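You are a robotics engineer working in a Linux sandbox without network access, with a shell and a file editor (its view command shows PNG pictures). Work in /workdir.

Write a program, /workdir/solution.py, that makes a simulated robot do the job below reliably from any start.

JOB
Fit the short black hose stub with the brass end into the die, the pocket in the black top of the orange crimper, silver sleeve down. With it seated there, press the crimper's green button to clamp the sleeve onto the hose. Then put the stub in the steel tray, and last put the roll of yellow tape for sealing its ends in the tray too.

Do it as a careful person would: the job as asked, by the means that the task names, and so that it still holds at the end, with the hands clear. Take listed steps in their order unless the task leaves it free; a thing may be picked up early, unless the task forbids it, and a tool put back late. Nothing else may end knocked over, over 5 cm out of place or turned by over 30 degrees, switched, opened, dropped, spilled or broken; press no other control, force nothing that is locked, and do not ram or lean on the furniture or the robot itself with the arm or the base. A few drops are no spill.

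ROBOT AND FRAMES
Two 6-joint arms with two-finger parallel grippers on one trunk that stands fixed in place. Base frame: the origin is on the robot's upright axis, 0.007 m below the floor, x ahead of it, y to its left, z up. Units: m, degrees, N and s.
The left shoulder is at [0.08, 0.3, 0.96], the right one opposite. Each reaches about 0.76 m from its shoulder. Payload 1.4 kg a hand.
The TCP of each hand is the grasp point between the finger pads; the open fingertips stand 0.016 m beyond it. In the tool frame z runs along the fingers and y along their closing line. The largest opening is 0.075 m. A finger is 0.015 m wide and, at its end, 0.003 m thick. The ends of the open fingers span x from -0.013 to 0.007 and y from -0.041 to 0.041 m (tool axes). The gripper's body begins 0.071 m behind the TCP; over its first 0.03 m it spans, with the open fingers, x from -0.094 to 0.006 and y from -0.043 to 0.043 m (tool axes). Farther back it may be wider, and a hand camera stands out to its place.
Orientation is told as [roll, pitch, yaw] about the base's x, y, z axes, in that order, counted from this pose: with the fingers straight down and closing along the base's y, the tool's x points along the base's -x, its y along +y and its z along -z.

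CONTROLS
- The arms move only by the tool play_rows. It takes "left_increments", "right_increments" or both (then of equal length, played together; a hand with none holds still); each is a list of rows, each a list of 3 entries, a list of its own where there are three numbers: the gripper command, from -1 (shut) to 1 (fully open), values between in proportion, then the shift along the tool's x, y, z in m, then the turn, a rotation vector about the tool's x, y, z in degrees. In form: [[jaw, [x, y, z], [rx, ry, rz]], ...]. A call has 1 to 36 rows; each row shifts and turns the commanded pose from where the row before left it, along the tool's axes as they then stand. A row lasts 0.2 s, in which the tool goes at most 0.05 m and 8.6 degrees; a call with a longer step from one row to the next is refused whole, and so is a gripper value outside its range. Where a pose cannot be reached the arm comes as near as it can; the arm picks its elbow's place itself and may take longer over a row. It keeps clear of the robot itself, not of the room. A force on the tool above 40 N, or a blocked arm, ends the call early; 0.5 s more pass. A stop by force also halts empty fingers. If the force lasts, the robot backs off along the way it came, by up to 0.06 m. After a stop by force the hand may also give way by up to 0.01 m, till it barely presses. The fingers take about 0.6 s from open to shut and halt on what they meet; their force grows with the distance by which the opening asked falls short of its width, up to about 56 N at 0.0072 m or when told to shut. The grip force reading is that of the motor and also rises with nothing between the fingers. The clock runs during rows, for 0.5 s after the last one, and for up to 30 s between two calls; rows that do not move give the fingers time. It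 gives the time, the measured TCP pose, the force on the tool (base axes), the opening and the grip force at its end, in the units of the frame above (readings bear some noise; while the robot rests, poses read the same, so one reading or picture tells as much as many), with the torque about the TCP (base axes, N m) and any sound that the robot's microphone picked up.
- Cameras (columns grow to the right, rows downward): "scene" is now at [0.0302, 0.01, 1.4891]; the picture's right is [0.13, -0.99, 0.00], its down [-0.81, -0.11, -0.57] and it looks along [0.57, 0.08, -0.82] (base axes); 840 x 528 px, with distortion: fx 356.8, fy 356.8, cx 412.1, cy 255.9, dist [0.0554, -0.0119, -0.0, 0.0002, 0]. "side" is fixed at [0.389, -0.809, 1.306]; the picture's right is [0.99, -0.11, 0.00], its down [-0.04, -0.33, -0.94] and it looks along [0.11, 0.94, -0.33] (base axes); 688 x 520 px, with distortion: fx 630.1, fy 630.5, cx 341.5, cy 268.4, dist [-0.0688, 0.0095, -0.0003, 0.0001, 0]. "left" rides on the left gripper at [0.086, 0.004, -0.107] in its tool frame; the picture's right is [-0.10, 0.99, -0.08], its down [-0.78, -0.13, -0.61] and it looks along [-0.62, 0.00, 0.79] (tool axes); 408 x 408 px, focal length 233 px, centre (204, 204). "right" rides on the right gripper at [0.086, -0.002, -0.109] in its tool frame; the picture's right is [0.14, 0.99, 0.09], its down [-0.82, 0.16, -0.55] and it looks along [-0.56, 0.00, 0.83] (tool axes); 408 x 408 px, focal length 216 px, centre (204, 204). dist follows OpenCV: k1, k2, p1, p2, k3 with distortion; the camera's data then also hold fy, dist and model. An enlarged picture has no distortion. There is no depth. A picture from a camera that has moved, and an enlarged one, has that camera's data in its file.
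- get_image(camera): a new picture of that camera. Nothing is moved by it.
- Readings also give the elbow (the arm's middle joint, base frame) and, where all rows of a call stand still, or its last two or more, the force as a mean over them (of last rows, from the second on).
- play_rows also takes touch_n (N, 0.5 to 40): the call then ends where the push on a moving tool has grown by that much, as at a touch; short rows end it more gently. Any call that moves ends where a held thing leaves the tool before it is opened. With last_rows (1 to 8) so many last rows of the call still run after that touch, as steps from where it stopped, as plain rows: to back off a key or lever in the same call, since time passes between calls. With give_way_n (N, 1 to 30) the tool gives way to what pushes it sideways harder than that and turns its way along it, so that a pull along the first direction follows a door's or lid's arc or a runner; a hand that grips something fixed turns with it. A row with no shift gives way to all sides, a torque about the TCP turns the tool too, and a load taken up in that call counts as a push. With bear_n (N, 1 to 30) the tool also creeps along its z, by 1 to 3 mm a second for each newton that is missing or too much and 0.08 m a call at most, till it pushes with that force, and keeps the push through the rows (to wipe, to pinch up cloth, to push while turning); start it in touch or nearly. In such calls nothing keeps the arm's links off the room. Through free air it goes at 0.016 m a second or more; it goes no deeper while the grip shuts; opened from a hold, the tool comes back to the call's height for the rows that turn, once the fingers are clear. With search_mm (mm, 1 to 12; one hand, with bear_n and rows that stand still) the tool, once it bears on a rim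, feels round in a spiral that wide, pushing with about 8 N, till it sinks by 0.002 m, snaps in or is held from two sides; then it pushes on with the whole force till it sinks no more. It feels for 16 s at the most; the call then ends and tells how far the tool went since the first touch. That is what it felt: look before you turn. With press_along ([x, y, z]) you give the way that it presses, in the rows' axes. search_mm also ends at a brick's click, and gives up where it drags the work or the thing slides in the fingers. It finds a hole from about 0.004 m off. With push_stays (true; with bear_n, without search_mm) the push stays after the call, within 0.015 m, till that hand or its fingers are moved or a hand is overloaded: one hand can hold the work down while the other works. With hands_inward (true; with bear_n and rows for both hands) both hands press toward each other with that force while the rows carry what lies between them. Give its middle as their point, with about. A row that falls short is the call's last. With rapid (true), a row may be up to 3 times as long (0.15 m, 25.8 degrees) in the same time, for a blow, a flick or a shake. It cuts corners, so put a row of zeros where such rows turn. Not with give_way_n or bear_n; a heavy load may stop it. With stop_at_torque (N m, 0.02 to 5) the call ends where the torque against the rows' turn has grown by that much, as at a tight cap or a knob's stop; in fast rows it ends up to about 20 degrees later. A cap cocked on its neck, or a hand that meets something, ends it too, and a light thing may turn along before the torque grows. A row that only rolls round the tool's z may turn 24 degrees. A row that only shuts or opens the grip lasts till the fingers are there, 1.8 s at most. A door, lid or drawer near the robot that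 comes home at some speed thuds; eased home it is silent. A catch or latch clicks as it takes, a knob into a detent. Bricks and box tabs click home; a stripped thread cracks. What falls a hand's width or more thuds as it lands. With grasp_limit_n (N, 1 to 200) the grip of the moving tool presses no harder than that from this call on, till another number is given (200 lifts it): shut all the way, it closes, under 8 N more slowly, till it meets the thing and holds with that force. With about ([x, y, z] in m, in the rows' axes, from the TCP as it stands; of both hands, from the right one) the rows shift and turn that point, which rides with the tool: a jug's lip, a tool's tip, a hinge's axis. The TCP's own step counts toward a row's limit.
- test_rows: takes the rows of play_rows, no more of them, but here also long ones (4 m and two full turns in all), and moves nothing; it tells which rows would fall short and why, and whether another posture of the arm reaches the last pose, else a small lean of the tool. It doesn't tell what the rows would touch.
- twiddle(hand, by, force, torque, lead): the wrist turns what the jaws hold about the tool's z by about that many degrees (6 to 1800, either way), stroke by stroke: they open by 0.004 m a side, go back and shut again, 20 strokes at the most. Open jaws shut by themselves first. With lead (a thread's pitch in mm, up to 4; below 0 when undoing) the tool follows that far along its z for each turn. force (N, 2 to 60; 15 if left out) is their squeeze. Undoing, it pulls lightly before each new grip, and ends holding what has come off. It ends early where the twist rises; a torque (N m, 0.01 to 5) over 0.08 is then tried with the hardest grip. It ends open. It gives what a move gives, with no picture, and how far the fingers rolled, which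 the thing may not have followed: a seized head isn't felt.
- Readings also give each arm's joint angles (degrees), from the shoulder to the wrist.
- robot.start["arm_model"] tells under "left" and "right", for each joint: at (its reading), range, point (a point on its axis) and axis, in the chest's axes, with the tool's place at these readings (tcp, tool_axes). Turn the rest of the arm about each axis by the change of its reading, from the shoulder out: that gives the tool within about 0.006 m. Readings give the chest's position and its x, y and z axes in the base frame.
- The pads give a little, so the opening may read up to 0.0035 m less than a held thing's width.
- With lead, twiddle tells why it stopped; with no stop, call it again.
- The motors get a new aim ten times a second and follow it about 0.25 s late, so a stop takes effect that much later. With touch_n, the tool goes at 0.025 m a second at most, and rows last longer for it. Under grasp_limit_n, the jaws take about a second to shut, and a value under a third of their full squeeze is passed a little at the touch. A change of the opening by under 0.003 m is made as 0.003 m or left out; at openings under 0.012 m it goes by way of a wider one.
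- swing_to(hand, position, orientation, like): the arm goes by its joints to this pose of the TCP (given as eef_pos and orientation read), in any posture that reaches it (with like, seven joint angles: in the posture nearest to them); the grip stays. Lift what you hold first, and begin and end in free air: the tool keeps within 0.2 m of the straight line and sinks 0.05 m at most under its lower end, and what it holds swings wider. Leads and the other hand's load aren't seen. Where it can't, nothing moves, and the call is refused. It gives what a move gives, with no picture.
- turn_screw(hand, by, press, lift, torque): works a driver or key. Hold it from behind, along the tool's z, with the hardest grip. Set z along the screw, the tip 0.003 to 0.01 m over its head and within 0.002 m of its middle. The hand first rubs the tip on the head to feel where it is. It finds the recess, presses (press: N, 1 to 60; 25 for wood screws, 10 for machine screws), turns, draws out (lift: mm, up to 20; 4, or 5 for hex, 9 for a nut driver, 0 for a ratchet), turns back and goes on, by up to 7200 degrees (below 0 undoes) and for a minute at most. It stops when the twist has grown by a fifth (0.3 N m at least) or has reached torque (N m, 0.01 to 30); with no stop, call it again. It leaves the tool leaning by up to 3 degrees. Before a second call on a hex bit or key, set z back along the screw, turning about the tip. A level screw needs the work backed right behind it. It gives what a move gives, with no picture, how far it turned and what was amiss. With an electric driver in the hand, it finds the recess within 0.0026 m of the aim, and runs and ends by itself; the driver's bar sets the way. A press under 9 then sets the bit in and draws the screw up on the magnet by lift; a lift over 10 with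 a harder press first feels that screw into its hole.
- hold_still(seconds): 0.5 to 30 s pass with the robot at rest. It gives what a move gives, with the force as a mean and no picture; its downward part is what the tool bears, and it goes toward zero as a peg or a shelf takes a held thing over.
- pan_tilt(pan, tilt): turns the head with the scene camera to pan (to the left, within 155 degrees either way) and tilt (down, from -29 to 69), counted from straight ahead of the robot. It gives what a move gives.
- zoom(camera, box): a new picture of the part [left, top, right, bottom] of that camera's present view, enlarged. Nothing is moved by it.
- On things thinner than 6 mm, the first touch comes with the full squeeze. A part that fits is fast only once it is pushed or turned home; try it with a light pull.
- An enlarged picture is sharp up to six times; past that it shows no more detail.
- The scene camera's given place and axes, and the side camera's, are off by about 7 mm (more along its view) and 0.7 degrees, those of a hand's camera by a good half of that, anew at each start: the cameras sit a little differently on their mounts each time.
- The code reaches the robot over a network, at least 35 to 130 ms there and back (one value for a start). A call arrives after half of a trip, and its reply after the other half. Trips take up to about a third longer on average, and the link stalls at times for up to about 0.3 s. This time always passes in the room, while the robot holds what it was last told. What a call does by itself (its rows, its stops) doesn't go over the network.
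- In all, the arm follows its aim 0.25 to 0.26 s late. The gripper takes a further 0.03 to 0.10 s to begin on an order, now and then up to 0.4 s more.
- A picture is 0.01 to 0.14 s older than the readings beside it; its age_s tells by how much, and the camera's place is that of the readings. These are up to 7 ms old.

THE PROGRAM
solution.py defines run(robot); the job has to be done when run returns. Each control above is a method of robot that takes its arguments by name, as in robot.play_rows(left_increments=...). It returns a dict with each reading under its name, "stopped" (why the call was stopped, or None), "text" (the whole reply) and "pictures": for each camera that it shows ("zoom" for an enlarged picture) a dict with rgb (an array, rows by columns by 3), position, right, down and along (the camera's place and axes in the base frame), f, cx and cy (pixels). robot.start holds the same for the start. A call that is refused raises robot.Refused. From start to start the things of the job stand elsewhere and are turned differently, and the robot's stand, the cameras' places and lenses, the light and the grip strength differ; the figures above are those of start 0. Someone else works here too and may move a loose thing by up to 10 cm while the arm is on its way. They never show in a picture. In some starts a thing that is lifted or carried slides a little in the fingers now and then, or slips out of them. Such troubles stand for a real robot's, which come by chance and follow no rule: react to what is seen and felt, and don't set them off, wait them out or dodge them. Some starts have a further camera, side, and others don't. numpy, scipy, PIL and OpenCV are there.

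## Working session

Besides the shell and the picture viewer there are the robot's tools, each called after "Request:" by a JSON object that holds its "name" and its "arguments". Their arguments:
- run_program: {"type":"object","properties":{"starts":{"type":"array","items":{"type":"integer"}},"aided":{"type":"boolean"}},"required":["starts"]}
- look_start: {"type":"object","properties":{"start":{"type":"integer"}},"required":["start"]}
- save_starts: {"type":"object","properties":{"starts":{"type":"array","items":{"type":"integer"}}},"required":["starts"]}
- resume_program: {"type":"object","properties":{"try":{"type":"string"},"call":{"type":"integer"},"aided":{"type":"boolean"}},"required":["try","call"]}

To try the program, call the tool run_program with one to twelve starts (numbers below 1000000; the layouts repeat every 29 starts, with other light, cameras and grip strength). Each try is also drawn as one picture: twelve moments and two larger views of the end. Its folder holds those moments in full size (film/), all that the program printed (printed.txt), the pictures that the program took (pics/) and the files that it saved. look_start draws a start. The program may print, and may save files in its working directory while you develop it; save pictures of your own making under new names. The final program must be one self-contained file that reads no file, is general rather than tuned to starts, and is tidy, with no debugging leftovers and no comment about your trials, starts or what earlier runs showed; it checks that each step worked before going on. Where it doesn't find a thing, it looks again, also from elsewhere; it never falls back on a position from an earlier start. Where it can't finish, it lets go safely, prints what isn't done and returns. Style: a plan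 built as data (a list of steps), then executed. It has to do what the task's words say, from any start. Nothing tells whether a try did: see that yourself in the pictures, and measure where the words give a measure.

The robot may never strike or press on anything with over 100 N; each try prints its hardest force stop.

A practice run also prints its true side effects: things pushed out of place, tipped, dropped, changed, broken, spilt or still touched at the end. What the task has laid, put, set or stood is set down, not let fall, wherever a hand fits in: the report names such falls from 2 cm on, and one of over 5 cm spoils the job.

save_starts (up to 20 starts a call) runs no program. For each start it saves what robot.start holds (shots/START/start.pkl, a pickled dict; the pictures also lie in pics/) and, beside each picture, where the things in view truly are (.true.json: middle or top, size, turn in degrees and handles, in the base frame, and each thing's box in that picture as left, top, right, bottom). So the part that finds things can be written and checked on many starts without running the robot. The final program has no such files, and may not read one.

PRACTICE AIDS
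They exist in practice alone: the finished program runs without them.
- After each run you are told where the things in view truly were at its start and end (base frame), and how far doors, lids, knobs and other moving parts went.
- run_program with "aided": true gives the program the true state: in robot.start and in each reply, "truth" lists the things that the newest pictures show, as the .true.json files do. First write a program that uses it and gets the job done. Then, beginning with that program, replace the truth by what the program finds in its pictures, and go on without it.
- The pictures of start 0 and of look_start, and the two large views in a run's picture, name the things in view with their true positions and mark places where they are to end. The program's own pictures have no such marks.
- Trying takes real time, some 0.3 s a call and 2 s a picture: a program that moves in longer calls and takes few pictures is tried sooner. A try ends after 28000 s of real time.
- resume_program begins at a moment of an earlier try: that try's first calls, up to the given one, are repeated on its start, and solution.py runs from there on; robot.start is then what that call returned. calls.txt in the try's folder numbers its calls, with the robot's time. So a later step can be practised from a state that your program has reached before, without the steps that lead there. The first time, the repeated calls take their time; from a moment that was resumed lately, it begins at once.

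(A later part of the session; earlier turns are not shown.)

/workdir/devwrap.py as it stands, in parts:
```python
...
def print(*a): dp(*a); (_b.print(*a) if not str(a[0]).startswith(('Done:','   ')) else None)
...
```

```bash
cd /workdir && cat src/g_robot.py src/gg_room.py; cat mk.sh; cat dev.py | head -80
```

```text
# --------------------------------------------------------------------- robot

# How far each joint trails its command: by friction (fixed, and per lever) and under the stub's weight (per lever).
FRICTION = np.array([[0.18, -0.3, 0.08, 0.12, 0.33, 0.26], [0, 1.8, 0.9, 2.0, 0, 0]])
SAG = np.array([0, 0.86, 0.95, 5.4, 0, 0])
ERROR_SPREAD = np.array([0.7, 0.8, 0.8, 3.5, 2.5, 3.5, 0.03, 0.03, 0.03, 0.3, 0.3, 0.3])


class Link:
    """The robot's controls, with its newest readings."""

    def __init__(self, robot):
        self.robot, self.state = robot, robot.start

    def call(self, control, **arguments):
        try:
            reply = getattr(self.robot, control)(**arguments)
        except self.robot.Refused as refusal:
            raise Trouble(f"{control} was refused: {refusal}") from None
        if "left_eef_pos" in reply:
            self.state = reply
        return reply

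    def picture(self, camera, whole, points, margin):
        """A new picture; given points, enlarged round them as they lie in the view whole."""
        if points is None:
            return View(self.call("get_image", camera=camera)["pictures"][camera])
        pixels = np.clip(whole.pixels(np.reshape(points, (-1, 3))), 0, whole.size)
        low, high = pixels.min(0), pixels.max(0)
        size = whole.size * np.clip(((high - low + 2 * margin * whole.f) / whole.size).max(), 1 / 6, 1)
        corner = np.clip((low + high - size) / 2, 0, whole.size - size)
        part = [int(v) for v in np.r_[corner, corner + size]]
        return View(self.call("zoom", camera=camera, box=part)["pictures"]["zoom"])


class Head:
    """The scene camera, with the correction of its mount."""

    def __init__(self, link):
        self.link = link
        self.correction = Pose(np.zeros(3), np.eye(3))
        self.whole = View(link.robot.start["pictures"]["scene"])
        self.aim = None

    def turn_to(self, pan, tilt):
        self.aim = pan, tilt
        self.link.call("pan_tilt", pan=pan, tilt=tilt)
        self.link.call("hold_still", seconds=0.5)
        return self.look()

    def look(self, points=None, margin=0.03):
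        self.whole.pose = self.whole.given @ self.correction
        view = self.link.picture("scene", self.whole, points, margin)
        view.pose = view.given @ self.correction
        if points is None:
            self.whole = view
        return view


class Arm:
    """One arm and its camera. Poses are true ones; self.error links them to the readings."""

    def __init__(self, link, hand):
        start = link.robot.start
        self.link, self.hand = link, hand
        self.base = flat(start["arm_model"][hand]["point"][0]) + start["chest position"]
        self.side = np.sign(self.base[1])
        self.error = np.zeros(12)    # joint offsets, shift of the base, turn of the camera
        self.command = self.reading()
        self.aim = self.joints()
        self.bias, self.heading = np.zeros(6), np.zeros(6)
        self.jaw = 1.0
        self.whole = View(start["pictures"][hand])
        self.mount = self.given_mount = self.reading().inverse() @ self.whole.given
        self.sightings = []
        self.offset_at_die = np.zeros(3)     # how far beyond the die the hand has to aim
        self.kind, self.load = None, None    # what is held, and its pose in the tool frame

    def read(self, name):
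        return self.link.state[f"{self.hand}_{name}"]

    def reading(self):
        angles = Rotation.from_euler("xyz", self.read("orientation"), degrees=True)
        return Pose(self.read("eef_pos"), angles.as_matrix() @ FINGERS_DOWN)

    def opening(self):
        return self.read("gripper_width")

    def holds(self):
        """Whether the hand still has its load; one that has lost it forgets it."""
        if self.opening() < 0.009:
            self.load = None
        return self.load is not None

    def joints(self, reading=None):
        return inverse((reading or self.reading()).shifted(-self.base))[0]

    def pose_at(self, joints, error=None):
        error = self.error if error is None else error
        return forward(joints + error[:6]).shifted(self.base + error[6:9])

    def camera_at(self, joints, error):
        return self.pose_at(joints, error) @ Pose(np.zeros(3), turn(error[9:])) @ self.mount

    def pose(self):
        return self.pose_at(self.joints())

    def solve(self, pose):
        joints, reach = inverse(pose.shifted(-self.base - self.error[6:9]))
        return joints - self.error[:6], reach

    def spare_reach(self, pose):
        """About how far a pose lies within the arm's reach and its joints' ranges."""
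        joints, reach = self.solve(pose)
        return min(reach, 0.003 * min(np.delete(joints - JOINT_LOW, 2).min(), (JOINT_HIGH - joints).min()))

    def nearest(self, pose):
        return self.pose_at(np.clip(self.solve(pose)[0], JOINT_LOW, JOINT_HIGH))

    def aimed(self):
        return self.pose_at(self.aim)

    def facing(self, point):
        return bearing(point - self.base - self.error[6:9])

    def distance_to(self, point):
        return norm(flat(point - self.base - self.error[6:9]))

    def look(self, points=None, margin=0.12):
        self.whole.pose = self.camera_at(self.joints(), self.error)
        view = self.link.picture(self.hand, self.whole, points, margin)
        view.joints = self.joints(view.given @ self.given_mount.inverse())
        view.pose = self.camera_at(view.joints, self.error)
        return view

    def learn(self, view, spot):
        """Refit the errors of the readings, given a view whose pose is true round spot."""
        self.sightings.append((view.joints, view.pose, spot))
        rest = self.joints(Pose(self.base + [0.28, 0, -0.06], FINGERS_DOWN))

        def misses(error):
            parts = [error / ERROR_SPREAD, (self.pose_at(rest, error).p - self.pose_at(rest, 0 * error).p) / 0.007]
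            for joints, true, point in self.sightings:
                camera = self.camera_at(joints, error)
                parts += [(camera.into(point) - true.into(point)) / 0.0015, turn_vector(camera.R @ true.R.T) / 0.4]
            return np.concatenate(parts)

        self.error = least_squares(misses, self.error, x_scale=ERROR_SPREAD, loss="soft_l1", f_scale=2.5).x

    def send(self, poses, **options):
        """Play commanded poses as rows; False where the robot stopped or fell short."""
        rows, ends = [], []
        for start, end in zip([self.command] + poses, poses):
            twist = turn_vector(start.R.T @ end.R)
            count = 1 + int(max(norm(end.p - start.p) / 0.049, norm(twist) / 8.5))
            for k in range(count):
                shift = (end.p - start.p) / count
                rows.append([self.jaw, (shift @ start.R @ turn(twist * k / count)).tolist(), (twist / count).tolist()])
                ends.append(Pose(start.p + shift * (k + 1), start.R @ turn(twist * (k + 1) / count)))
        for k in range(0, len(rows), 36):
            reply = self.link.call("play_rows", **{f"{self.hand}_increments": rows[k:k + 36]}, **options)
            self.command = ends[k:k + 36][-1]
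            if "left the tool" in (reply["stopped"] or ""):
                self.load = None
            if reply["stopped"] or "out of reach" in reply["text"]:
                self.command = self.reading()
                self.stay()
                if not reply["stopped"]:    # only a stop makes the measured pose the commanded one
                    self.link.call("swing_to", hand=self.hand, position=self.read("eef_pos"),
                                   orientation=self.read("orientation"), like=self.read("joint angles"))
                return False
        return True

    def stay(self):
        """Take the place that the arm has got to as its aim."""
        self.aim, self.bias, self.heading = self.joints(), np.zeros(6), np.zeros(6)

    def follow(self, path):
        """Pass through true poses, leading each joint by its friction and its sag."""
        poses, weight = [], self.kind.weight if self.holds() else 0.0
        for pose in path:
            joints = np.clip(self.solve(pose)[0], JOINT_LOW, JOINT_HIGH)
            self.heading = np.clip(self.heading + (joints - self.aim) / 0.15, -1, 1)
            self.bias *= np.exp(-np.abs(joints - self.aim) / 4)
            self.aim, lever = joints, levers(joints)
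            lead = self.bias + self.heading * np.maximum(FRICTION[0] + FRICTION[1] * lever, 0.18) - weight * SAG * lever
            led = np.clip(joints + lead, JOINT_LOW - 1, JOINT_HIGH + 1)
            poses.append(forward(np.maximum(led, [-180, -180, 19, -180, -180, -180])).shifted(self.base))
        return self.send(poses + poses[-1:])

    def slide(self, goal, step=0.02):
        """Go in a straight line."""
        start = self.aimed()
        twist = turn_vector(start.R.T @ goal.R)
        count = 1 + int(max(norm(goal.p - start.p) / step, norm(twist) / 6))
        return self.follow([Pose(start.p + (goal.p - start.p) * t, start.R @ turn(twist * t))
                            for t in np.arange(1, count + 1) / count])

    def arc(self, start, goal):
        """Poses along an eased arc round the arm's upright axis."""
        def terms(pose):
            q = self.solve(pose)[0] + self.error[:6]
            out = pose.p - self.base
            return np.array([bearing(out), norm(out[:2]), out[2], q[0], q[1] + q[2] + q[3], q[4], q[5]])

        a, b = terms(start), terms(goal)
        count = 2 + int(max(norm(goal.p - start.p) / 0.035, np.abs(b - a)[3:].sum() / 9,
                            norm(turn_vector(start.R.T @ goal.R)) / 6))
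        path = []
        for t in np.arange(1, count + 1) / count:
            way, out, up, swing, dip, aside, roll = a + (b - a) * (t - 0.05 * np.sin(2 * np.pi * t))
            path.append(Pose(self.base + rot("z", way) @ [out, 0, up], forward([swing, 0, 0, dip, aside, roll]).R))
        return path

    def travel(self, *goals):
        """Go through free air by way of these poses."""
        stations = [self.aimed(), *goals]
        if not self.follow([pose for a, b in zip(stations, goals) for pose in self.arc(a, b)]):
            raise Trouble(f"the {self.hand} arm was stopped on its way")

    def settle(self, tolerance=0.0015, rounds=4):
        """Work off what the soft joints still lack to the pose that was aimed at."""
        goal = self.aimed()
        for _ in range(rounds):
            now = self.pose()
            if norm(goal.p - now.p) < tolerance and norm(turn_vector(goal.R @ now.R.T)) < 600 * tolerance:
                break
            miss = self.aim - self.joints()
            if self.aim[2] < 32:    # nearly stretched: the elbow hardly moves the hand
                miss += np.array([0, 0.49, -1, 0.51, 0, 0]) * (miss[2] - np.clip(miss[2], -0.7, 0.7))
            self.bias = np.clip(self.bias + np.where(self.heading * miss > 0, 0.8, 0.3) * miss, -2, 2)
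            self.heading = np.where(np.abs(miss) > 0.1, np.sign(miss), self.heading)
            self.follow([goal])

    def go(self, goal, step=0.02, tolerance=0.0015):
        if not self.slide(goal, step):
            raise Trouble(f"the {self.hand} arm was stopped on its way")
        self.settle(tolerance)

    def grip(self, opening, force=200):
        """Set the fingers and wait till they rest; gives their opening."""
        self.jaw = float(np.clip(2 * opening / FULL_OPENING - 1, -1, 1))
        for k in range(4):
            before = self.opening()
            self.send([self.command], grasp_limit_n=force)
            if abs(self.opening() - opening) < 0.001 or (k and abs(self.opening() - before) < 0.0007):
                break
        return self.opening()


# ------------------------------------------------------------- keeping clear

def lattice(low, high, step=0.015):
    """Points on the faces of a box."""
    ticks = [np.linspace(a, b, 2 + int((b - a) / step)) for a, b in zip(low, high)]
    points = np.stack(np.meshgrid(*ticks), -1).reshape(-1, 3)
    return np.unique(points[((points == low) | (points == high)).any(1)], axis=0)


TIP_SHAPE = np.vstack([lattice([-0.007, 0, 0.016], [0.007, 0.003, 0.016]),
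                       lattice([-0.016, 0, 0.002], [0.007, 0.005, 0.002])])
FINGER_SHAPE = np.vstack([lattice([back, 0, z], [0.007, thick, z]) for z, back, thick in
                          ((-0.014, -0.027, 0.008), (-0.03, -0.036, 0.015),
                           (-0.047, -0.048, 0.022), (-0.065, -0.06, 0.028))])
BODY_SHAPE = np.vstack([lattice([-0.094, -0.045, -0.101], [0.006, 0.045, -0.071], 0.02),
                        lattice([-0.079, -0.035, -0.2], [-0.009, 0.035, -0.125], 0.04)])
CAMERA_SHAPE = lattice([0.076, -0.018, -0.138], [0.114, 0.018, -0.098], 0.02)


def both_fingers(finger, opening):
    finger = finger + [0, opening / 2, 0]
    return np.vstack([finger, finger * [1, -1, 1]])


def fingertips(opening):
    return both_fingers(TIP_SHAPE, opening)


def hand_shapes(opening, load=None):
    """Points in the tool frame for each part of a hand and for its load, with the room that each should have."""
    shapes = [(fingertips(opening), 0.008), (both_fingers(FINGER_SHAPE, opening), 0.014),
              (BODY_SHAPE, 0.02), (CAMERA_SHAPE, 0.024)]
    return shapes if load is None else [*shapes, (load, 0.014)]


def hide_hand(view, arm):
    for points, _ in hand_shapes(arm.opening())[1:]:
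        view.hide(arm.pose().out(points))


class Room:
    """The bench and boxes (frame, lowest corner, highest corner) round the things on it."""

    def __init__(self, bench, boxes):
        self.bench = bench
        self.axes = np.array([frame.R for frame, _, _ in boxes])
        self.middles = np.array([[frame.out(np.add(low, high) / 2)] for frame, low, high in boxes])
        self.halves = np.array([[np.subtract(high, low) / 2] for _, low, high in boxes])

    def gaps(self, points):
        """Distance of each box from the nearest of these points (below 0: inside it)."""
        over = np.abs((points - self.middles) @ self.axes) - self.halves
        return (norm(np.maximum(over, 0)) + np.minimum(over.max(-1), 0)).min(1)

    def leeway(self, shapes, pose):
        """Each gap round a hand, as a share of the room that it should have."""
        shares = [self.gaps(pose.out(points)) / room for points, room in shapes]
        shares += [[(pose.out(points)[:, 2].min() - self.bench) / room] for points, room in shapes[1:4]]
        return np.concatenate(shares)


Choice = collections.namedtuple("Choice", "pose cost")


def choose_pose(arm, room, shapes, option, bounds, least_leeway=0.0):
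    """The best pose from option(*values), or None if none will do, with its cost.

    An option gives the pose, any poses that have to follow from it, and its drawback.
    """
    def cost(values):
        *poses, drawback = option(*values)
        reaches = np.array([arm.spare_reach(pose) for pose in poses])
        if reaches.min() < -0.02:
            return 500 - 100 * reaches.min()
        shares = np.concatenate([reaches / 0.012, *(room.leeway(shapes, pose) for pose in poses)])
        lack = np.maximum(1 - shares, 0)
        return drawback + (lack ** 2 + 4 * np.minimum(lack, 1) ** 4 + 20 * np.maximum(lack - 1, 0)).sum()

    best = Choice(None, np.inf)
    for seed in range(3):
        found = differential_evolution(cost, bounds, seed=seed, popsize=25, maxiter=30 + 10 * seed,
                                       tol=0, atol=0.01, polish=False)
        pose = option(*found.x)[0]
        if found.fun < best.cost and arm.spare_reach(pose) > -0.001 and room.leeway(shapes, pose).min() > least_leeway:
            best = Choice(pose, found.fun)
        if best.cost < 1:
            break
    return best


def move(arm, room, goal):
    """Go to a pose by the lowest way that keeps the hand and its load well clear of things."""
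    start = arm.aimed()
    shapes = hand_shapes(arm.opening(), arm.load.out(arm.kind.shape) if arm.holds() else None)
    best, best_leeway = None, -np.inf
    for height in room.bench + np.array([0.0, 0.12, 0.16, 0.2, 0.24, 0.28, 0.33]):
        stations = [start, *(pose.shifted(UP * (height - pose.p[2]))
                             for pose in (start, goal) if pose.p[2] < height), goal]
        path = [arm.nearest(pose) for a, b in zip(stations, stations[1:]) for pose in arm.arc(a, b)]
        leeway = min(room.leeway(shapes, pose).min()
                     - 2 * min(norm(pose.p - start.p), norm(pose.p - goal.p), 0.08) / 0.08 for pose in path)
        if leeway > best_leeway + 0.05:
            best, best_leeway = stations, leeway
        if leeway > 0:
            break
    arm.travel(*best[1:])
#!/bin/sh
cd /workdir; cat src/*.py $1 devwrap.py > solution.py && python3 -m py_compile solution.py && wc -l solution.py
import glob,pickle,json,sys,time
for _f in sorted(glob.glob('/workdir/src/*.py')): exec(compile(open(_f).read(),_f,'exec'))
from mont import mont
np.set_printoptions(precision=4,suppress=True,linewidth=170)
def load(f):
    p={k:(np.array(v) if isinstance(v,list) else v) for k,v in json.load(open(f+'.json')).items()};p['rgb']=cv2.imread(f+'.png')[...,::-1].copy();return p
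def truth(s):
    T={}
    for f in glob.glob(f'shots/{s%29}/pics/*.true.json'):
        for x in json.load(open(f))['things']: T[x['name']]=x
    return T
def true_crimper(s):
    T=truth(s);b=T['crimp button'];y=bearing(b['axis'])
    if 'crimper jaw' in T: y=(y+bearing(np.array(T['crimper jaw']['centre'])-b['centre'])-bearing([.0995,.0653]))/2
    R=rot('z',y);return Pose(np.array(b['centre'])+R@[.0995,.0997,-.036],R)
def logs(r): return pickle.load(open(sorted(glob.glob(f'runs/{r:03d}_*/log.pkl'))[-1],'rb'))
def bgr(v): return np.ascontiguousarray(v.rgb[...,::-1].astype(np.uint8))
def dots(im,px,c=(0,255,0),r=1):
    for p in np.reshape(px,(-1,2)):
        if np.all(np.abs(p)<5000): cv2.circle(im,(int(round(p[0]*8)),int(round(p[1]*8))),int(r*8),c,-1,cv2.LINE_AA,3)
    return im
def readpose(st,h): return Pose(st[h+'_eef_pos'],Rotation.from_euler('xyz',st[h+'_orientation'],degrees=True).as_matrix()@FINGERS_DOWN)
def alllogs(r):
    for f in sorted(glob.glob(f'runs/{r:03d}_*/log.pkl')): yield int(f.split('start')[1].split('/')[0].split('_')[0]),pickle.load(open(f,'rb'))

def rundirs(r): return sorted(glob.glob(f'runs/{r:03d}_*'),key=lambda d:int(d.split('start')[1].split('_')[0]))
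import functools
@functools.lru_cache(64)
def devlog(d): return pickle.load(open(d+'/dev.pkl','rb'))
def unpack(x,d):
    if isinstance(x,(tuple,list)) and len(x) and isinstance(x[0],str):
        if x[0]=='view' and isinstance(x,tuple):
            v=View(load(picfile(d,x[1])[:-4]));v.pose=Pose(x[2],x[3]);v.number=x[1];return v
        if x[0]=='pose' and isinstance(x,tuple): return Pose(x[1],x[2])
    if isinstance(x,list): return [unpack(y,d) for y in x]
    return x
def cases(d,name): return [c for c in devlog(d)['cases'] if c['name']==name]
def snaps(runs,tag):
    for r in runs:
        for d in rundirs(r):
            for c in cases(d,'snap'):
                if c['args'][0]==tag: yield d,unpack(c['args'][1],d),unpack(c['crimper'],d),c['truth']
NSTUB,NTRAY,NTAPE='hydraulic hose stub','parts tray','electrical tape roll'

def picfile(d,n):
    N=[e[0] for e in devlog(d)['log'] if e[1] in('zoom','get_image')]
    F=sorted((f for f in glob.glob(d+'/pics/*.png') if '/000_' not in f),key=lambda f:int(f.split('/')[-1].split('_')[0]))
    return F[N.index(n)]
def draw_stub(im,v,s,c=(0,255,0)):
    side=unit(np.cross(s.R[:,2],v.pose.p-s.p))
    L=[(0,SLEEVE_RADIUS),(SLEEVE_END,SLEEVE_RADIUS),(SLEEVE_END,HOSE_RADIUS),(BRASS_START,HOSE_RADIUS),(BRASS_START,BRASS_RADIUS),(STUB_LENGTH,BRASS_RADIUS)]
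    P=[along_stub(s,l)+side*r for l,r in L]+[along_stub(s,l)-side*r for l,r in L[::-1]]
    cv2.polylines(im,[(np.clip(v.pixels(np.array(P)),-3000,3000)*8).astype(np.int32)],True,c,1,cv2.LINE_AA,3);dots(im,v.pixels(along_stub(s,.14)),(0,0,255),2);return im
def sq(im):
    return im if im.shape[1]<500 else cv2.resize(im[:,156:684],(408,408),interpolation=cv2.INTER_AREA)
def showcases(d,name,ns=None,draw=True):
    A=[]
    for c in cases(d,name):
        if ns and c['n'] not in ns: continue
        a=unpack(c['args'],d);r=unpack(c['result'],d)
        for v in (a[0] if isinstance(a[0],list) else [x for x in a if isinstance(x,View)]):
            im=bgr(v)
            if draw and 'stub' in name: draw_stub(im,v,r[0])
            if draw and 'tape' in name and r[0]: dots(im,v.pixels(r[0].out(TAPE.shape)))
            if draw and 'tray' in name: cv2.polylines(im,[v.pixels(r[0].out(square(UP*TRAY_RIM,np.r_[TRAY_HALF,0]))).astype(np.int32)],True,(0,255,0),1)
            im=sq(im);cv2.putText(im,str(c['n']),(360,14),0,.45,(0,255,255));A.append(im)
    return A
def last(): return sorted(glob.glob('runs/*'))[-1]
def trace(d,h,a,b):
    for n,c,args,r in devlog(d)['log']:
        if a<=n<=b:
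            rows=args.get(h+'_increments')
            s=np.sum([x[1] for x in rows],0)*1e3 if rows else None
            if h+'_eef_pos' in r: print(n,c[:5],len(rows) if rows else '',None if s is None else np.round(readpose(r,h).R@s,1),'pos',np.round(np.array(r[h+'_eef_pos'])*1e3,1),'q',r[h+'_joint angles'],'F',r[h+'_force'],r[h+'_gripper_width'])
def cmds(d,h):
    L=devlog(d);st=L['start'];base=flat(st['arm_model'][h]['point'][0])+st['chest position']
    C=readpose(st,h)
    for n,c,args,r in L['log']:
        rows=args.get(h+'_increments')
        if rows:
```

```bash
cd /workdir && ./mk.sh && cat devwrap.py | head -120
```

```text
2181 solution.py


# ======================= development wrapper (not part of the final program)
import pickle, time as _time, traceback as _tb
np.set_printoptions(precision=1, suppress=True, linewidth=200)
import builtins as _b
_out=open('dev.txt','w')
def dp(*a): _b.print(*a,file=_out,flush=True)
def print(*a): dp(*a); (_b.print(*a) if not str(a[0]).startswith(('Done:','   ')) else None)
class D:
    log=[]; n=0; depth=0; truth={}; job=None; cases=[]; robot=None
def _strip(r): return {k:v for k,v in r.items() if k!='pictures'}
_call=Link.call
def _logcall(self,control,**a):
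    try: r=_call(self,control,**a)
    except Trouble as e: print('REFUSED',e); raise
    D.n+=1
    for p in (r.get('pictures') or {}).values(): p['number']=D.n
    for t in r.get('truth') or []: D.truth[t['name']]=t
    D.log.append((D.n,control,a,_strip(r)))
    tx=r.get('text','')
    if r.get('stopped') or 'out of reach' in tx: print(f'   !! call {D.n} {control}:',r.get('stopped'),tx.split('time_s')[0][:300].replace('\n',' '))
    for line in tx.split('\n'):
        if 'sound' in line.lower() or 'heard' in line.lower(): print(f'   ~~ call {D.n}',line[:200])
    return r
Link.call=_logcall
_vinit=View.__init__
def _vi(self,p): _vinit(self,p); self.number=p.get('number',0)
View.__init__=_vi
_jinit=Job.__init__
def _ji(self,robot):
    _jinit(self,robot); D.job=self
    for t in robot.start.get('truth') or []: D.truth[t['name']]=t
    D.first=dict(D.truth)
Job.__init__=_ji
def _tc():
    T=D.first if 'crimp button' in D.first else D.truth
    if 'crimp button' not in T: return None
    if 'crimp button' not in D.first: D.first=dict(D.truth)
    b=T['crimp button'];y=bearing(b['axis'])
    if 'crimper jaw' in T: y=(y+bearing(np.array(T['crimper jaw']['centre'])-b['centre'])-bearing([.0995,.0653]))/2
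    R=rot('z',y);P=Pose(np.array(b['centre'])+R@[.0995,.0997,-.036],R)
    d=D.truth.get('crimper die')
    if d and 'top' in d: P.p[:2]=d['top'][:2]
    return P
def W(name):
    c=_tc()
    if c is None or name not in D.truth or D.job.crimper is None: return np.full(3,np.nan)
    return D.job.crimper.out(c.into(D.truth[name].get('centre',D.truth[name].get('top',[np.nan]*3))))
def _pack(x):
    if isinstance(x,View): return ('view',x.number,x.pose.p,x.pose.R)
    if isinstance(x,Pose): return ('pose',x.p,x.R)
    if isinstance(x,(list,tuple)): return [_pack(y) for y in x]
    return x
def _wrap(name,report):
    if name not in globals(): return
    f=globals()[name]
    def g(*a,**k):
        if D.depth: return f(*a,**k)
        before=_pack(a);t=_time.process_time();D.depth=1
        try: r=f(*a,**k)
        finally: D.depth=0
        t=_time.process_time()-t
        D.cases.append(dict(name=name,args=before,kw=k,result=_pack(r),n=D.n,crimper=_pack(D.job.crimper),truth={n:(W(n),dict(D.truth[n])) for n in D.truth}))
        print(f'   [{D.n}] {name} {t:.1f}s',report(r,*a));return r
    globals()[name]=g
NSTUB,NTRAY,NTAPE='hydraulic hose stub','parts tray','electrical tape roll'
def _rs(r,*a):
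    if r is None: return None
    s=r[0] if isinstance(r,tuple) else r
    if s is None: return r
    return f"score {np.round(r[1],2).tolist() if isinstance(r,tuple) else ''} foot {D.job.crimper.into(s.p)*1e3} lean {lean_of(s):.1f} (true {D.truth.get(NSTUB,{}).get('tilt')}) err {(along_stub(s,.075)-W(NSTUB))*1e3}"
def _rt(name):
    def f(r,*a):
        if r is None or r[0] is None: return r
        p=r[0].p if isinstance(r[0],Pose) else r[0]
        return f"score {np.round(r[1],2)} at {p*1e3} err {(p-W(name))*1e3}"+(f" yaw {bearing(r[0].R[:,0]):.0f}/{D.truth.get(name,{}).get('yaw')}" if isinstance(r[0],Pose) else '')
    return f
_wrap('fit_mount',lambda r,v,o:f'{r[1]:.2f} {(r[0].p-v.pose.p)*1e3}')
_wrap('align_to_crimper',lambda r,*a:f'{r:.2f}')
_wrap('fit_stub',_rs);_wrap('find_stub',_rs);_wrap('stub_likenesses',lambda r,*a:len(r));_wrap('jaw_travel',lambda r,*a:f"{r*1e3:.1f} true {D.truth.get('crimper jaw',{}).get('now')} tip {(D.job.crimper.into(D.job.right.pose().out(SHUT_TIP))-BUTTON_FACE)*1e3} F {D.job.link.state['right_force']}");_wrap('find_drill_press',lambda r,*a:r and (r[0]*1e3,r[1]*1e3))
for _n in('find_tray','fit_tray'): _wrap(_n,_rt(NTRAY))
for _n in('find_tape','fit_tape'): _wrap(_n,_rt(NTAPE))
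STUB.fit=fit_stub;TAPE.fit=fit_tape
_sl=see_load
def see_load(arm):
    r=_sl(arm);print(f'   [{D.n}] slid {r*1e3:.1f} mid',arm.load.out(arm.kind.shape).mean(0)*1e3,'axis',arm.load.R[:,2]*100,'open',arm.opening());return r
def _rp(r,arm,room,shapes,*a):
    if r is None: return None
    z=r.R[:,2]
    return f"{arm.hand} pitch {np.degrees(np.arccos(-z[2])):.0f} q {arm.solve(r)[0]} reach {arm.spare_reach(r)*1e3:.0f} leeway {np.sort(room.leeway(shapes,r))[:3]}"
_cp=choose_pose
def choose_pose(*a):
    t=_time.process_time();r=_cp(*a);print(f'   [{D.n}] choose_pose {_time.process_time()-t:.1f}s',_rp(r.pose,*a),'cost %.1f'%r.cost);return r
_lg=let_go
def let_go(job,arm,*a):
    n=NTAPE if arm.kind is TAPE else NSTUB;print("     offset",arm.offset_at_die*1e3,"q2 %.0f"%arm.joints()[2])
    print(f'   [{D.n}] let_go lag',(arm.pose().p-arm.aimed().p)*1e3,'F',D.job.link.state[arm.hand+'_force'],'true height',(W(n)[2]-D.job.bench)*1e3,'tilt',D.truth.get(n,{}).get('tilt'));p=W(n);_lg(job,arm,*a);print('     moved',(W(n)-p)*1e3)
_gr=Arm.grip
def _grip(self,o,*a):
    lag=(self.pose().p-self.aimed().p)*1e3;r=_gr(self,o,*a)
    if o==0: print(f'   [{D.n}] grip {r} lag',lag)
    return r
Arm.grip=_grip
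_run=run
def run(robot):
    D.robot=robot
    try: _run(robot)
    finally:
        pickle.dump(dict(log=D.log,cases=D.cases,start=_strip(robot.start)),open('dev.pkl','wb'))
        print('calls',D.n,'time',D.job.link.state['time_s'])
```

Request:
{"name": "run_program", "arguments": {"starts": [24,53], "aided": true}}

```text
start 24: the program ran to its end; ended at 283 s after 179 calls; force stops 0; side effects: none; picture: runs/036_start24/film.png
truly, at the start (base frame, m): hydraulic hose stub middle [0.484, -0.005, 0.958], turned -92.0 degrees; crimp button middle [0.644, -0.145, 0.913], slid to -0.0 (shut 0.0, open 0.004); parts tray middle [0.489, 0.197, 0.894], turned 100.0 degrees; electrical tape roll middle [0.396, 0.482, 0.886], turned 25.0 degrees; rusty brake rotor middle [0.668, -0.564, 0.895], turned 71.0 degrees; crimper jaw middle [0.735, -0.069, 0.956], slid to 0.0 (shut 0.0, open 0.018); wheel spacer middle [0.737, 0.386, 0.885], turned 62.0 degrees
truly, at the end (base frame, m): hydraulic hose stub middle [0.494, 0.183, 0.892], turned 27.0 degrees; crimp button middle [0.644, -0.145, 0.913], slid to -0.0 (shut 0.0, open 0.004); parts tray middle [0.489, 0.197, 0.894], turned 100.0 degrees; electrical tape roll middle [0.505, 0.274, 0.89], turned 77.0 degrees; drill chuck middle [0.595, 0.654, 1.168], turned to 0.0 degrees (shut 0.0, open 360.0); drill press switch middle [0.533, 0.648, 1.347], turned to 0.0 degrees (shut 0.0, open 90.0); drill quill middle [0.595, 0.654, 1.292], slid to -0.0 (shut 0.0, open 0.085)
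truly, parts that move: crimp button slides from 0 (shut) to 4 (open) mm: -0 at the start, -0 to 4 on the way, -0 at the end; crimper jaw slides from 0 (shut) to 18 (open) mm: 0 at the start, 0 to 14.2 on the way, 0.7 at the end; drill chuck turns from 0 (shut) to 360 (open) degrees: 0 at the start, 0 to 0 on the way, 0 at the end; drill press switch turns from 0 (shut) to 90 (open) degrees: 0 at the start, 0 to 0 on the way, 0 at the end; drill quill slides from 0 (shut) to 85 (open) mm: -0 at the start, -0 to -0 on the way, -0 at the end; drill feed lever turns from 0 (shut) to 85 (open) degrees: -0 at the start, -0 to -0 on the way, -0 at the end
Could not pick up the tape: the roll is no longer where it was.
calls 179 time 281.6

start 53: the program ran to its end; ended at 236 s after 148 calls; force stops 0; side effects: none; picture: runs/036_start53/film.png
truly, at the start (base frame, m): hydraulic hose stub middle [0.484, -0.005, 0.958], turned -92.0 degrees; crimp button middle [0.644, -0.145, 0.913], slid to -0.0 (shut 0.0, open 0.004); parts tray middle [0.489, 0.197, 0.894], turned 100.0 degrees; electrical tape roll middle [0.396, 0.482, 0.886], turned 25.0 degrees; rusty brake rotor middle [0.668, -0.564, 0.895], turned 71.0 degrees; crimper jaw middle [0.735, -0.069, 0.956], slid to 0.0 (shut 0.0, open 0.018); wheel spacer middle [0.737, 0.386, 0.885], turned 62.0 degrees
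truly, at the end (base frame, m): hydraulic hose stub middle [0.499, 0.186, 0.892], turned 25.0 degrees; crimp button middle [0.644, -0.145, 0.913], slid to -0.0 (shut 0.0, open 0.004); parts tray middle [0.491, 0.201, 0.894], turned 100.0 degrees; electrical tape roll middle [0.471, 0.128, 0.89], turned -13.0 degrees; drill chuck middle [0.595, 0.654, 1.168], turned to 0.0 degrees (shut 0.0, open 360.0); drill press switch middle [0.533, 0.648, 1.347], turned to 0.0 degrees (shut 0.0, open 90.0); drill quill middle [0.595, 0.654, 1.292], slid to -0.0 (shut 0.0, open 0.085)
truly, parts that move: crimp button slides from 0 (shut) to 4 (open) mm: -0 at the start, -0 to 4 on the way, -0 at the end; crimper jaw slides from 0 (shut) to 18 (open) mm: 0 at the start, 0 to 14.2 on the way, 0.7 at the end; drill chuck turns from 0 (shut) to 360 (open) degrees: 0 at the start, 0 to 0 on the way, 0 at the end; drill press switch turns from 0 (shut) to 90 (open) degrees: 0 at the start, 0 to 0 on the way, 0 at the end; drill quill slides from 0 (shut) to 85 (open) mm: -0 at the start, -0 to -0 on the way, -0 at the end; drill feed lever turns from 0 (shut) to 85 (open) degrees: -0 at the start, -0 to -0 on the way, -0 at the end
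calls 148 time 233.9
```

```bash
cd /workdir && cat > solution.py <<'E'
def run(robot):
    s = robot.start
    print(s.get("stopped"), s["text"].split("time_s")[0][:400])
    for k in s:
        if k.startswith("right_") or k == "time_s":
            print(k, s[k])
E
ls runs/035_start24 runs/035_start24/pics | tail -22
```

```text
068_zoom.json
068_zoom.png
075_zoom.json
075_zoom.png
076_zoom.json
076_zoom.png
082_zoom.json
082_zoom.png
083_zoom.json
083_zoom.png
090_zoom.json
090_zoom.png
091_zoom.json
091_zoom.png
093_zoom.json
093_zoom.png
094_zoom.json
094_zoom.png
097_zoom.json
097_zoom.png
098_zoom.json
098_zoom.png
```

Request:
{"name": "resume_program", "arguments": {"try": "035_start24", "call": 83}}

```text
start 24: the program ran to its end; ended at 107 s after 0 calls; force stops 0; side effects: hose stub is still touched; picture: runs/037_start24/film.png
truly, at the start (base frame, m): hydraulic hose stub middle [0.484, -0.005, 0.958], turned -92.0 degrees; crimp button middle [0.644, -0.145, 0.913], slid to -0.0 (shut 0.0, open 0.004); parts tray middle [0.489, 0.197, 0.894], turned 100.0 degrees; electrical tape roll middle [0.396, 0.482, 0.886], turned 25.0 degrees; rusty brake rotor middle [0.668, -0.564, 0.895], turned 71.0 degrees; crimper jaw middle [0.735, -0.069, 0.956], slid to 0.0 (shut 0.0, open 0.018); wheel spacer middle [0.737, 0.386, 0.885], turned 62.0 degrees
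truly, at the end (base frame, m): hydraulic hose stub middle [0.739, -0.044, 1.012], turned -100.0 degrees; crimp button middle [0.644, -0.145, 0.913], slid to -0.0 (shut 0.0, open 0.004); parts tray middle [0.489, 0.197, 0.894], turned 100.0 degrees; electrical tape roll middle [0.396, 0.482, 0.886], turned 25.0 degrees; crimper jaw middle [0.735, -0.069, 0.956], slid to 0.0 (shut 0.0, open 0.018); heater hose middle [0.874, 0.271, 0.885]; wheel spacer middle [0.737, 0.386, 0.885], turned 62.0 degrees
truly, parts that move: crimp button slides from 0 (shut) to 4 (open) mm: -0 at the start, -0 to -0 on the way, -0 at the end; crimper jaw slides from 0 (shut) to 18 (open) mm: 0 at the start, 0 to 0 on the way, 0 at the end; drill chuck turns from 0 (shut) to 360 (open) degrees: 0 at the start, 0 to 0 on the way, 0 at the end; drill press switch turns from 0 (shut) to 90 (open) degrees: 0 at the start, 0 to 0 on the way, 0 at the end; drill quill slides from 0 (shut) to 85 (open) mm: -0 at the start, -0 to -0 on the way, -0 at the end; drill feed lever turns from 0 (shut) to 85 (open) degrees: -0 at the start, -0 to -0 on the way, -0 at the end
None 
time_s 107.0
right_eef_pos [0.738, -0.0463, 1.037]
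right_orientation [45.7, -73.3, -16.4]
right_force [-4.8, -1.8, -1.9]
right_wrist_torque [-0.01, -0.01, 0.04]
right_gripper_width 0.0172
right_grasp_force 53.5
right_joint angles [16.9, 62.5, 0.0, 30.8, 8.6, 76.6, 9.3]
right_elbow [0.3031, -0.226, 1.082]
```

Request:
{"name": "resume_program", "arguments": {"try": "035_start24", "call": 84}}

```text
start 24: the program ran to its end; ended at 108 s after 0 calls; force stops 0; side effects: hose stub is still touched; picture: runs/038_start24/film.png
truly, at the start (base frame, m): hydraulic hose stub middle [0.484, -0.005, 0.958], turned -92.0 degrees; crimp button middle [0.644, -0.145, 0.913], slid to -0.0 (shut 0.0, open 0.004); parts tray middle [0.489, 0.197, 0.894], turned 100.0 degrees; electrical tape roll middle [0.396, 0.482, 0.886], turned 25.0 degrees; rusty brake rotor middle [0.668, -0.564, 0.895], turned 71.0 degrees; crimper jaw middle [0.735, -0.069, 0.956], slid to 0.0 (shut 0.0, open 0.018); wheel spacer middle [0.737, 0.386, 0.885], turned 62.0 degrees
truly, at the end (base frame, m): hydraulic hose stub middle [0.739, -0.05, 1.012], turned -100.0 degrees; crimp button middle [0.644, -0.145, 0.913], slid to -0.0 (shut 0.0, open 0.004); parts tray middle [0.489, 0.197, 0.894], turned 100.0 degrees; electrical tape roll middle [0.396, 0.482, 0.886], turned 25.0 degrees; crimper jaw middle [0.735, -0.069, 0.956], slid to 0.0 (shut 0.0, open 0.018); heater hose middle [0.874, 0.271, 0.885]; wheel spacer middle [0.737, 0.386, 0.885], turned 62.0 degrees
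truly, parts that move: crimp button slides from 0 (shut) to 4 (open) mm: -0 at the start, -0 to -0 on the way, -0 at the end; crimper jaw slides from 0 (shut) to 18 (open) mm: 0 at the start, 0 to 0 on the way, 0 at the end
None 
time_s 108.5
right_eef_pos [0.7381, -0.046, 1.0345]
right_orientation [45.4, -73.2, -16.0]
right_force [5.0, 1.0, 1.6]
right_mean force [4.59, 1.58, 0.84]
right_wrist_torque [0.0, 0.06, 0.0]
right_gripper_width 0.036
right_grasp_force 0.1
right_joint angles [16.9, 62.6, 0.0, 31.0, 8.4, 76.6, 9.3]
right_elbow [0.303, -0.2262, 1.0809]
```

Request:
{"name": "resume_program", "arguments": {"try": "035_start24", "call": 85}}

```text
start 24: the program ran to its end; ended at 110 s after 0 calls; force stops 0; side effects: hose stub is still touched; picture: runs/039_start24/film.png
truly, at the start (base frame, m): hydraulic hose stub middle [0.484, -0.005, 0.958], turned -92.0 degrees; crimp button middle [0.644, -0.145, 0.913], slid to -0.0 (shut 0.0, open 0.004); parts tray middle [0.489, 0.197, 0.894], turned 100.0 degrees; electrical tape roll middle [0.396, 0.482, 0.886], turned 25.0 degrees; rusty brake rotor middle [0.668, -0.564, 0.895], turned 71.0 degrees; crimper jaw middle [0.735, -0.069, 0.956], slid to 0.0 (shut 0.0, open 0.018); wheel spacer middle [0.737, 0.386, 0.885], turned 62.0 degrees
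truly, at the end (base frame, m): hydraulic hose stub middle [0.715, -0.061, 1.007], turned -97.0 degrees; crimp button middle [0.644, -0.145, 0.913], slid to -0.0 (shut 0.0, open 0.004); parts tray middle [0.489, 0.197, 0.894], turned 100.0 degrees; electrical tape roll middle [0.396, 0.482, 0.886], turned 25.0 degrees; crimper jaw middle [0.735, -0.069, 0.956], slid to -0.0 (shut 0.0, open 0.018); wheel spacer middle [0.737, 0.386, 0.885], turned 62.0 degrees; heater hose middle [0.874, 0.271, 0.885]
truly, parts that move: crimp button slides from 0 (shut) to 4 (open) mm: -0 at the start, -0 to -0 on the way, -0 at the end; crimper jaw slides from 0 (shut) to 18 (open) mm: 0 at the start, 0 to 0 on the way, -0 at the end
None 
time_s 110.4
right_eef_pos [0.6891, -0.0765, 1.0488]
right_orientation [45.2, -72.8, -16.1]
right_force [7.7, 2.1, 0.7]
right_wrist_torque [0.0, 0.05, -0.02]
right_gripper_width 0.036
right_grasp_force 0.6
right_joint angles [15.3, 41.7, 0.0, 65.6, -4.9, 75.3, 9.2]
right_elbow [0.2491, -0.248, 1.157]
```

Request:
{"name": "resume_program", "arguments": {"try": "035_start24", "call": 87}}

```text
start 24: the program ran to its end; ended at 113 s after 0 calls; force stops 0; side effects: hose stub is still touched; picture: runs/040_start24/film.png
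truly, at the start (base frame, m): hydraulic hose stub middle [0.484, -0.005, 0.958], turned -92.0 degrees; crimp button middle [0.644, -0.145, 0.913], slid to -0.0 (shut 0.0, open 0.004); parts tray middle [0.489, 0.197, 0.894], turned 100.0 degrees; electrical tape roll middle [0.396, 0.482, 0.886], turned 25.0 degrees; rusty brake rotor middle [0.668, -0.564, 0.895], turned 71.0 degrees; crimper jaw middle [0.735, -0.069, 0.956], slid to 0.0 (shut 0.0, open 0.018); wheel spacer middle [0.737, 0.386, 0.885], turned 62.0 degrees
truly, at the end (base frame, m): hydraulic hose stub middle [0.715, -0.059, 1.008], turned -96.0 degrees; crimp button middle [0.644, -0.145, 0.913], slid to -0.0 (shut 0.0, open 0.004); parts tray middle [0.489, 0.197, 0.894], turned 100.0 degrees; electrical tape roll middle [0.396, 0.482, 0.886], turned 25.0 degrees; crimper jaw middle [0.735, -0.069, 0.956], slid to -0.0 (shut 0.0, open 0.018); wheel spacer middle [0.737, 0.386, 0.885], turned 62.0 degrees; heater hose middle [0.874, 0.271, 0.885]
truly, parts that move: crimp button slides from 0 (shut) to 4 (open) mm: -0 at the start, -0 to -0 on the way, -0 at the end; crimper jaw slides from 0 (shut) to 18 (open) mm: 0 at the start, 0 to 0 on the way, -0 at the end
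None 
time_s 112.8
right_eef_pos [0.6899, -0.0793, 1.0488]
right_orientation [46.1, -73.1, -17.1]
right_force [7.5, 1.7, 1.3]
right_mean force [8.2, 2.69, 0.63]
right_wrist_torque [0.02, 0.15, -0.06]
right_gripper_width 0.02
right_grasp_force 52.8
right_joint angles [15.1, 41.6, 0.0, 66.2, -5.8, 75.2, 9.2]
right_elbow [0.249, -0.2492, 1.1569]
```

```bash
cd /workdir && ls runs/037_start24/ runs/037_start24/pics runs/037_start24/film; python3 - <<'E'
import cv2,numpy as np
A=[]
for n in (90,91,93,94,97,98):
    im=cv2.imread(f'runs/035_start24/pics/{n:03d}_zoom.png');h,w=im.shape[:2]
    if w>500: im=cv2.resize(im[:,156:684],(408,408),interpolation=cv2.INTER_AREA)
    A.append(im)
cv2.imwrite('/tmp/a.png',np.vstack([np.hstack(A[0::2]),np.hstack(A[1::2])]))
E
```

```text
runs/037_start24/:
calls.txt
film
film.png
printed.txt
solution.py

runs/037_start24/film:
00_0s.png
01_11s.png
02_18s.png
03_30s.png
04_41s.png
05_50s.png
06_63s.png
07_68s.png
08_82s.png
09_93s.png
10_99s.png
11_107s.pngls: cannot access 'runs/037_start24/pics': No such file or directory
```

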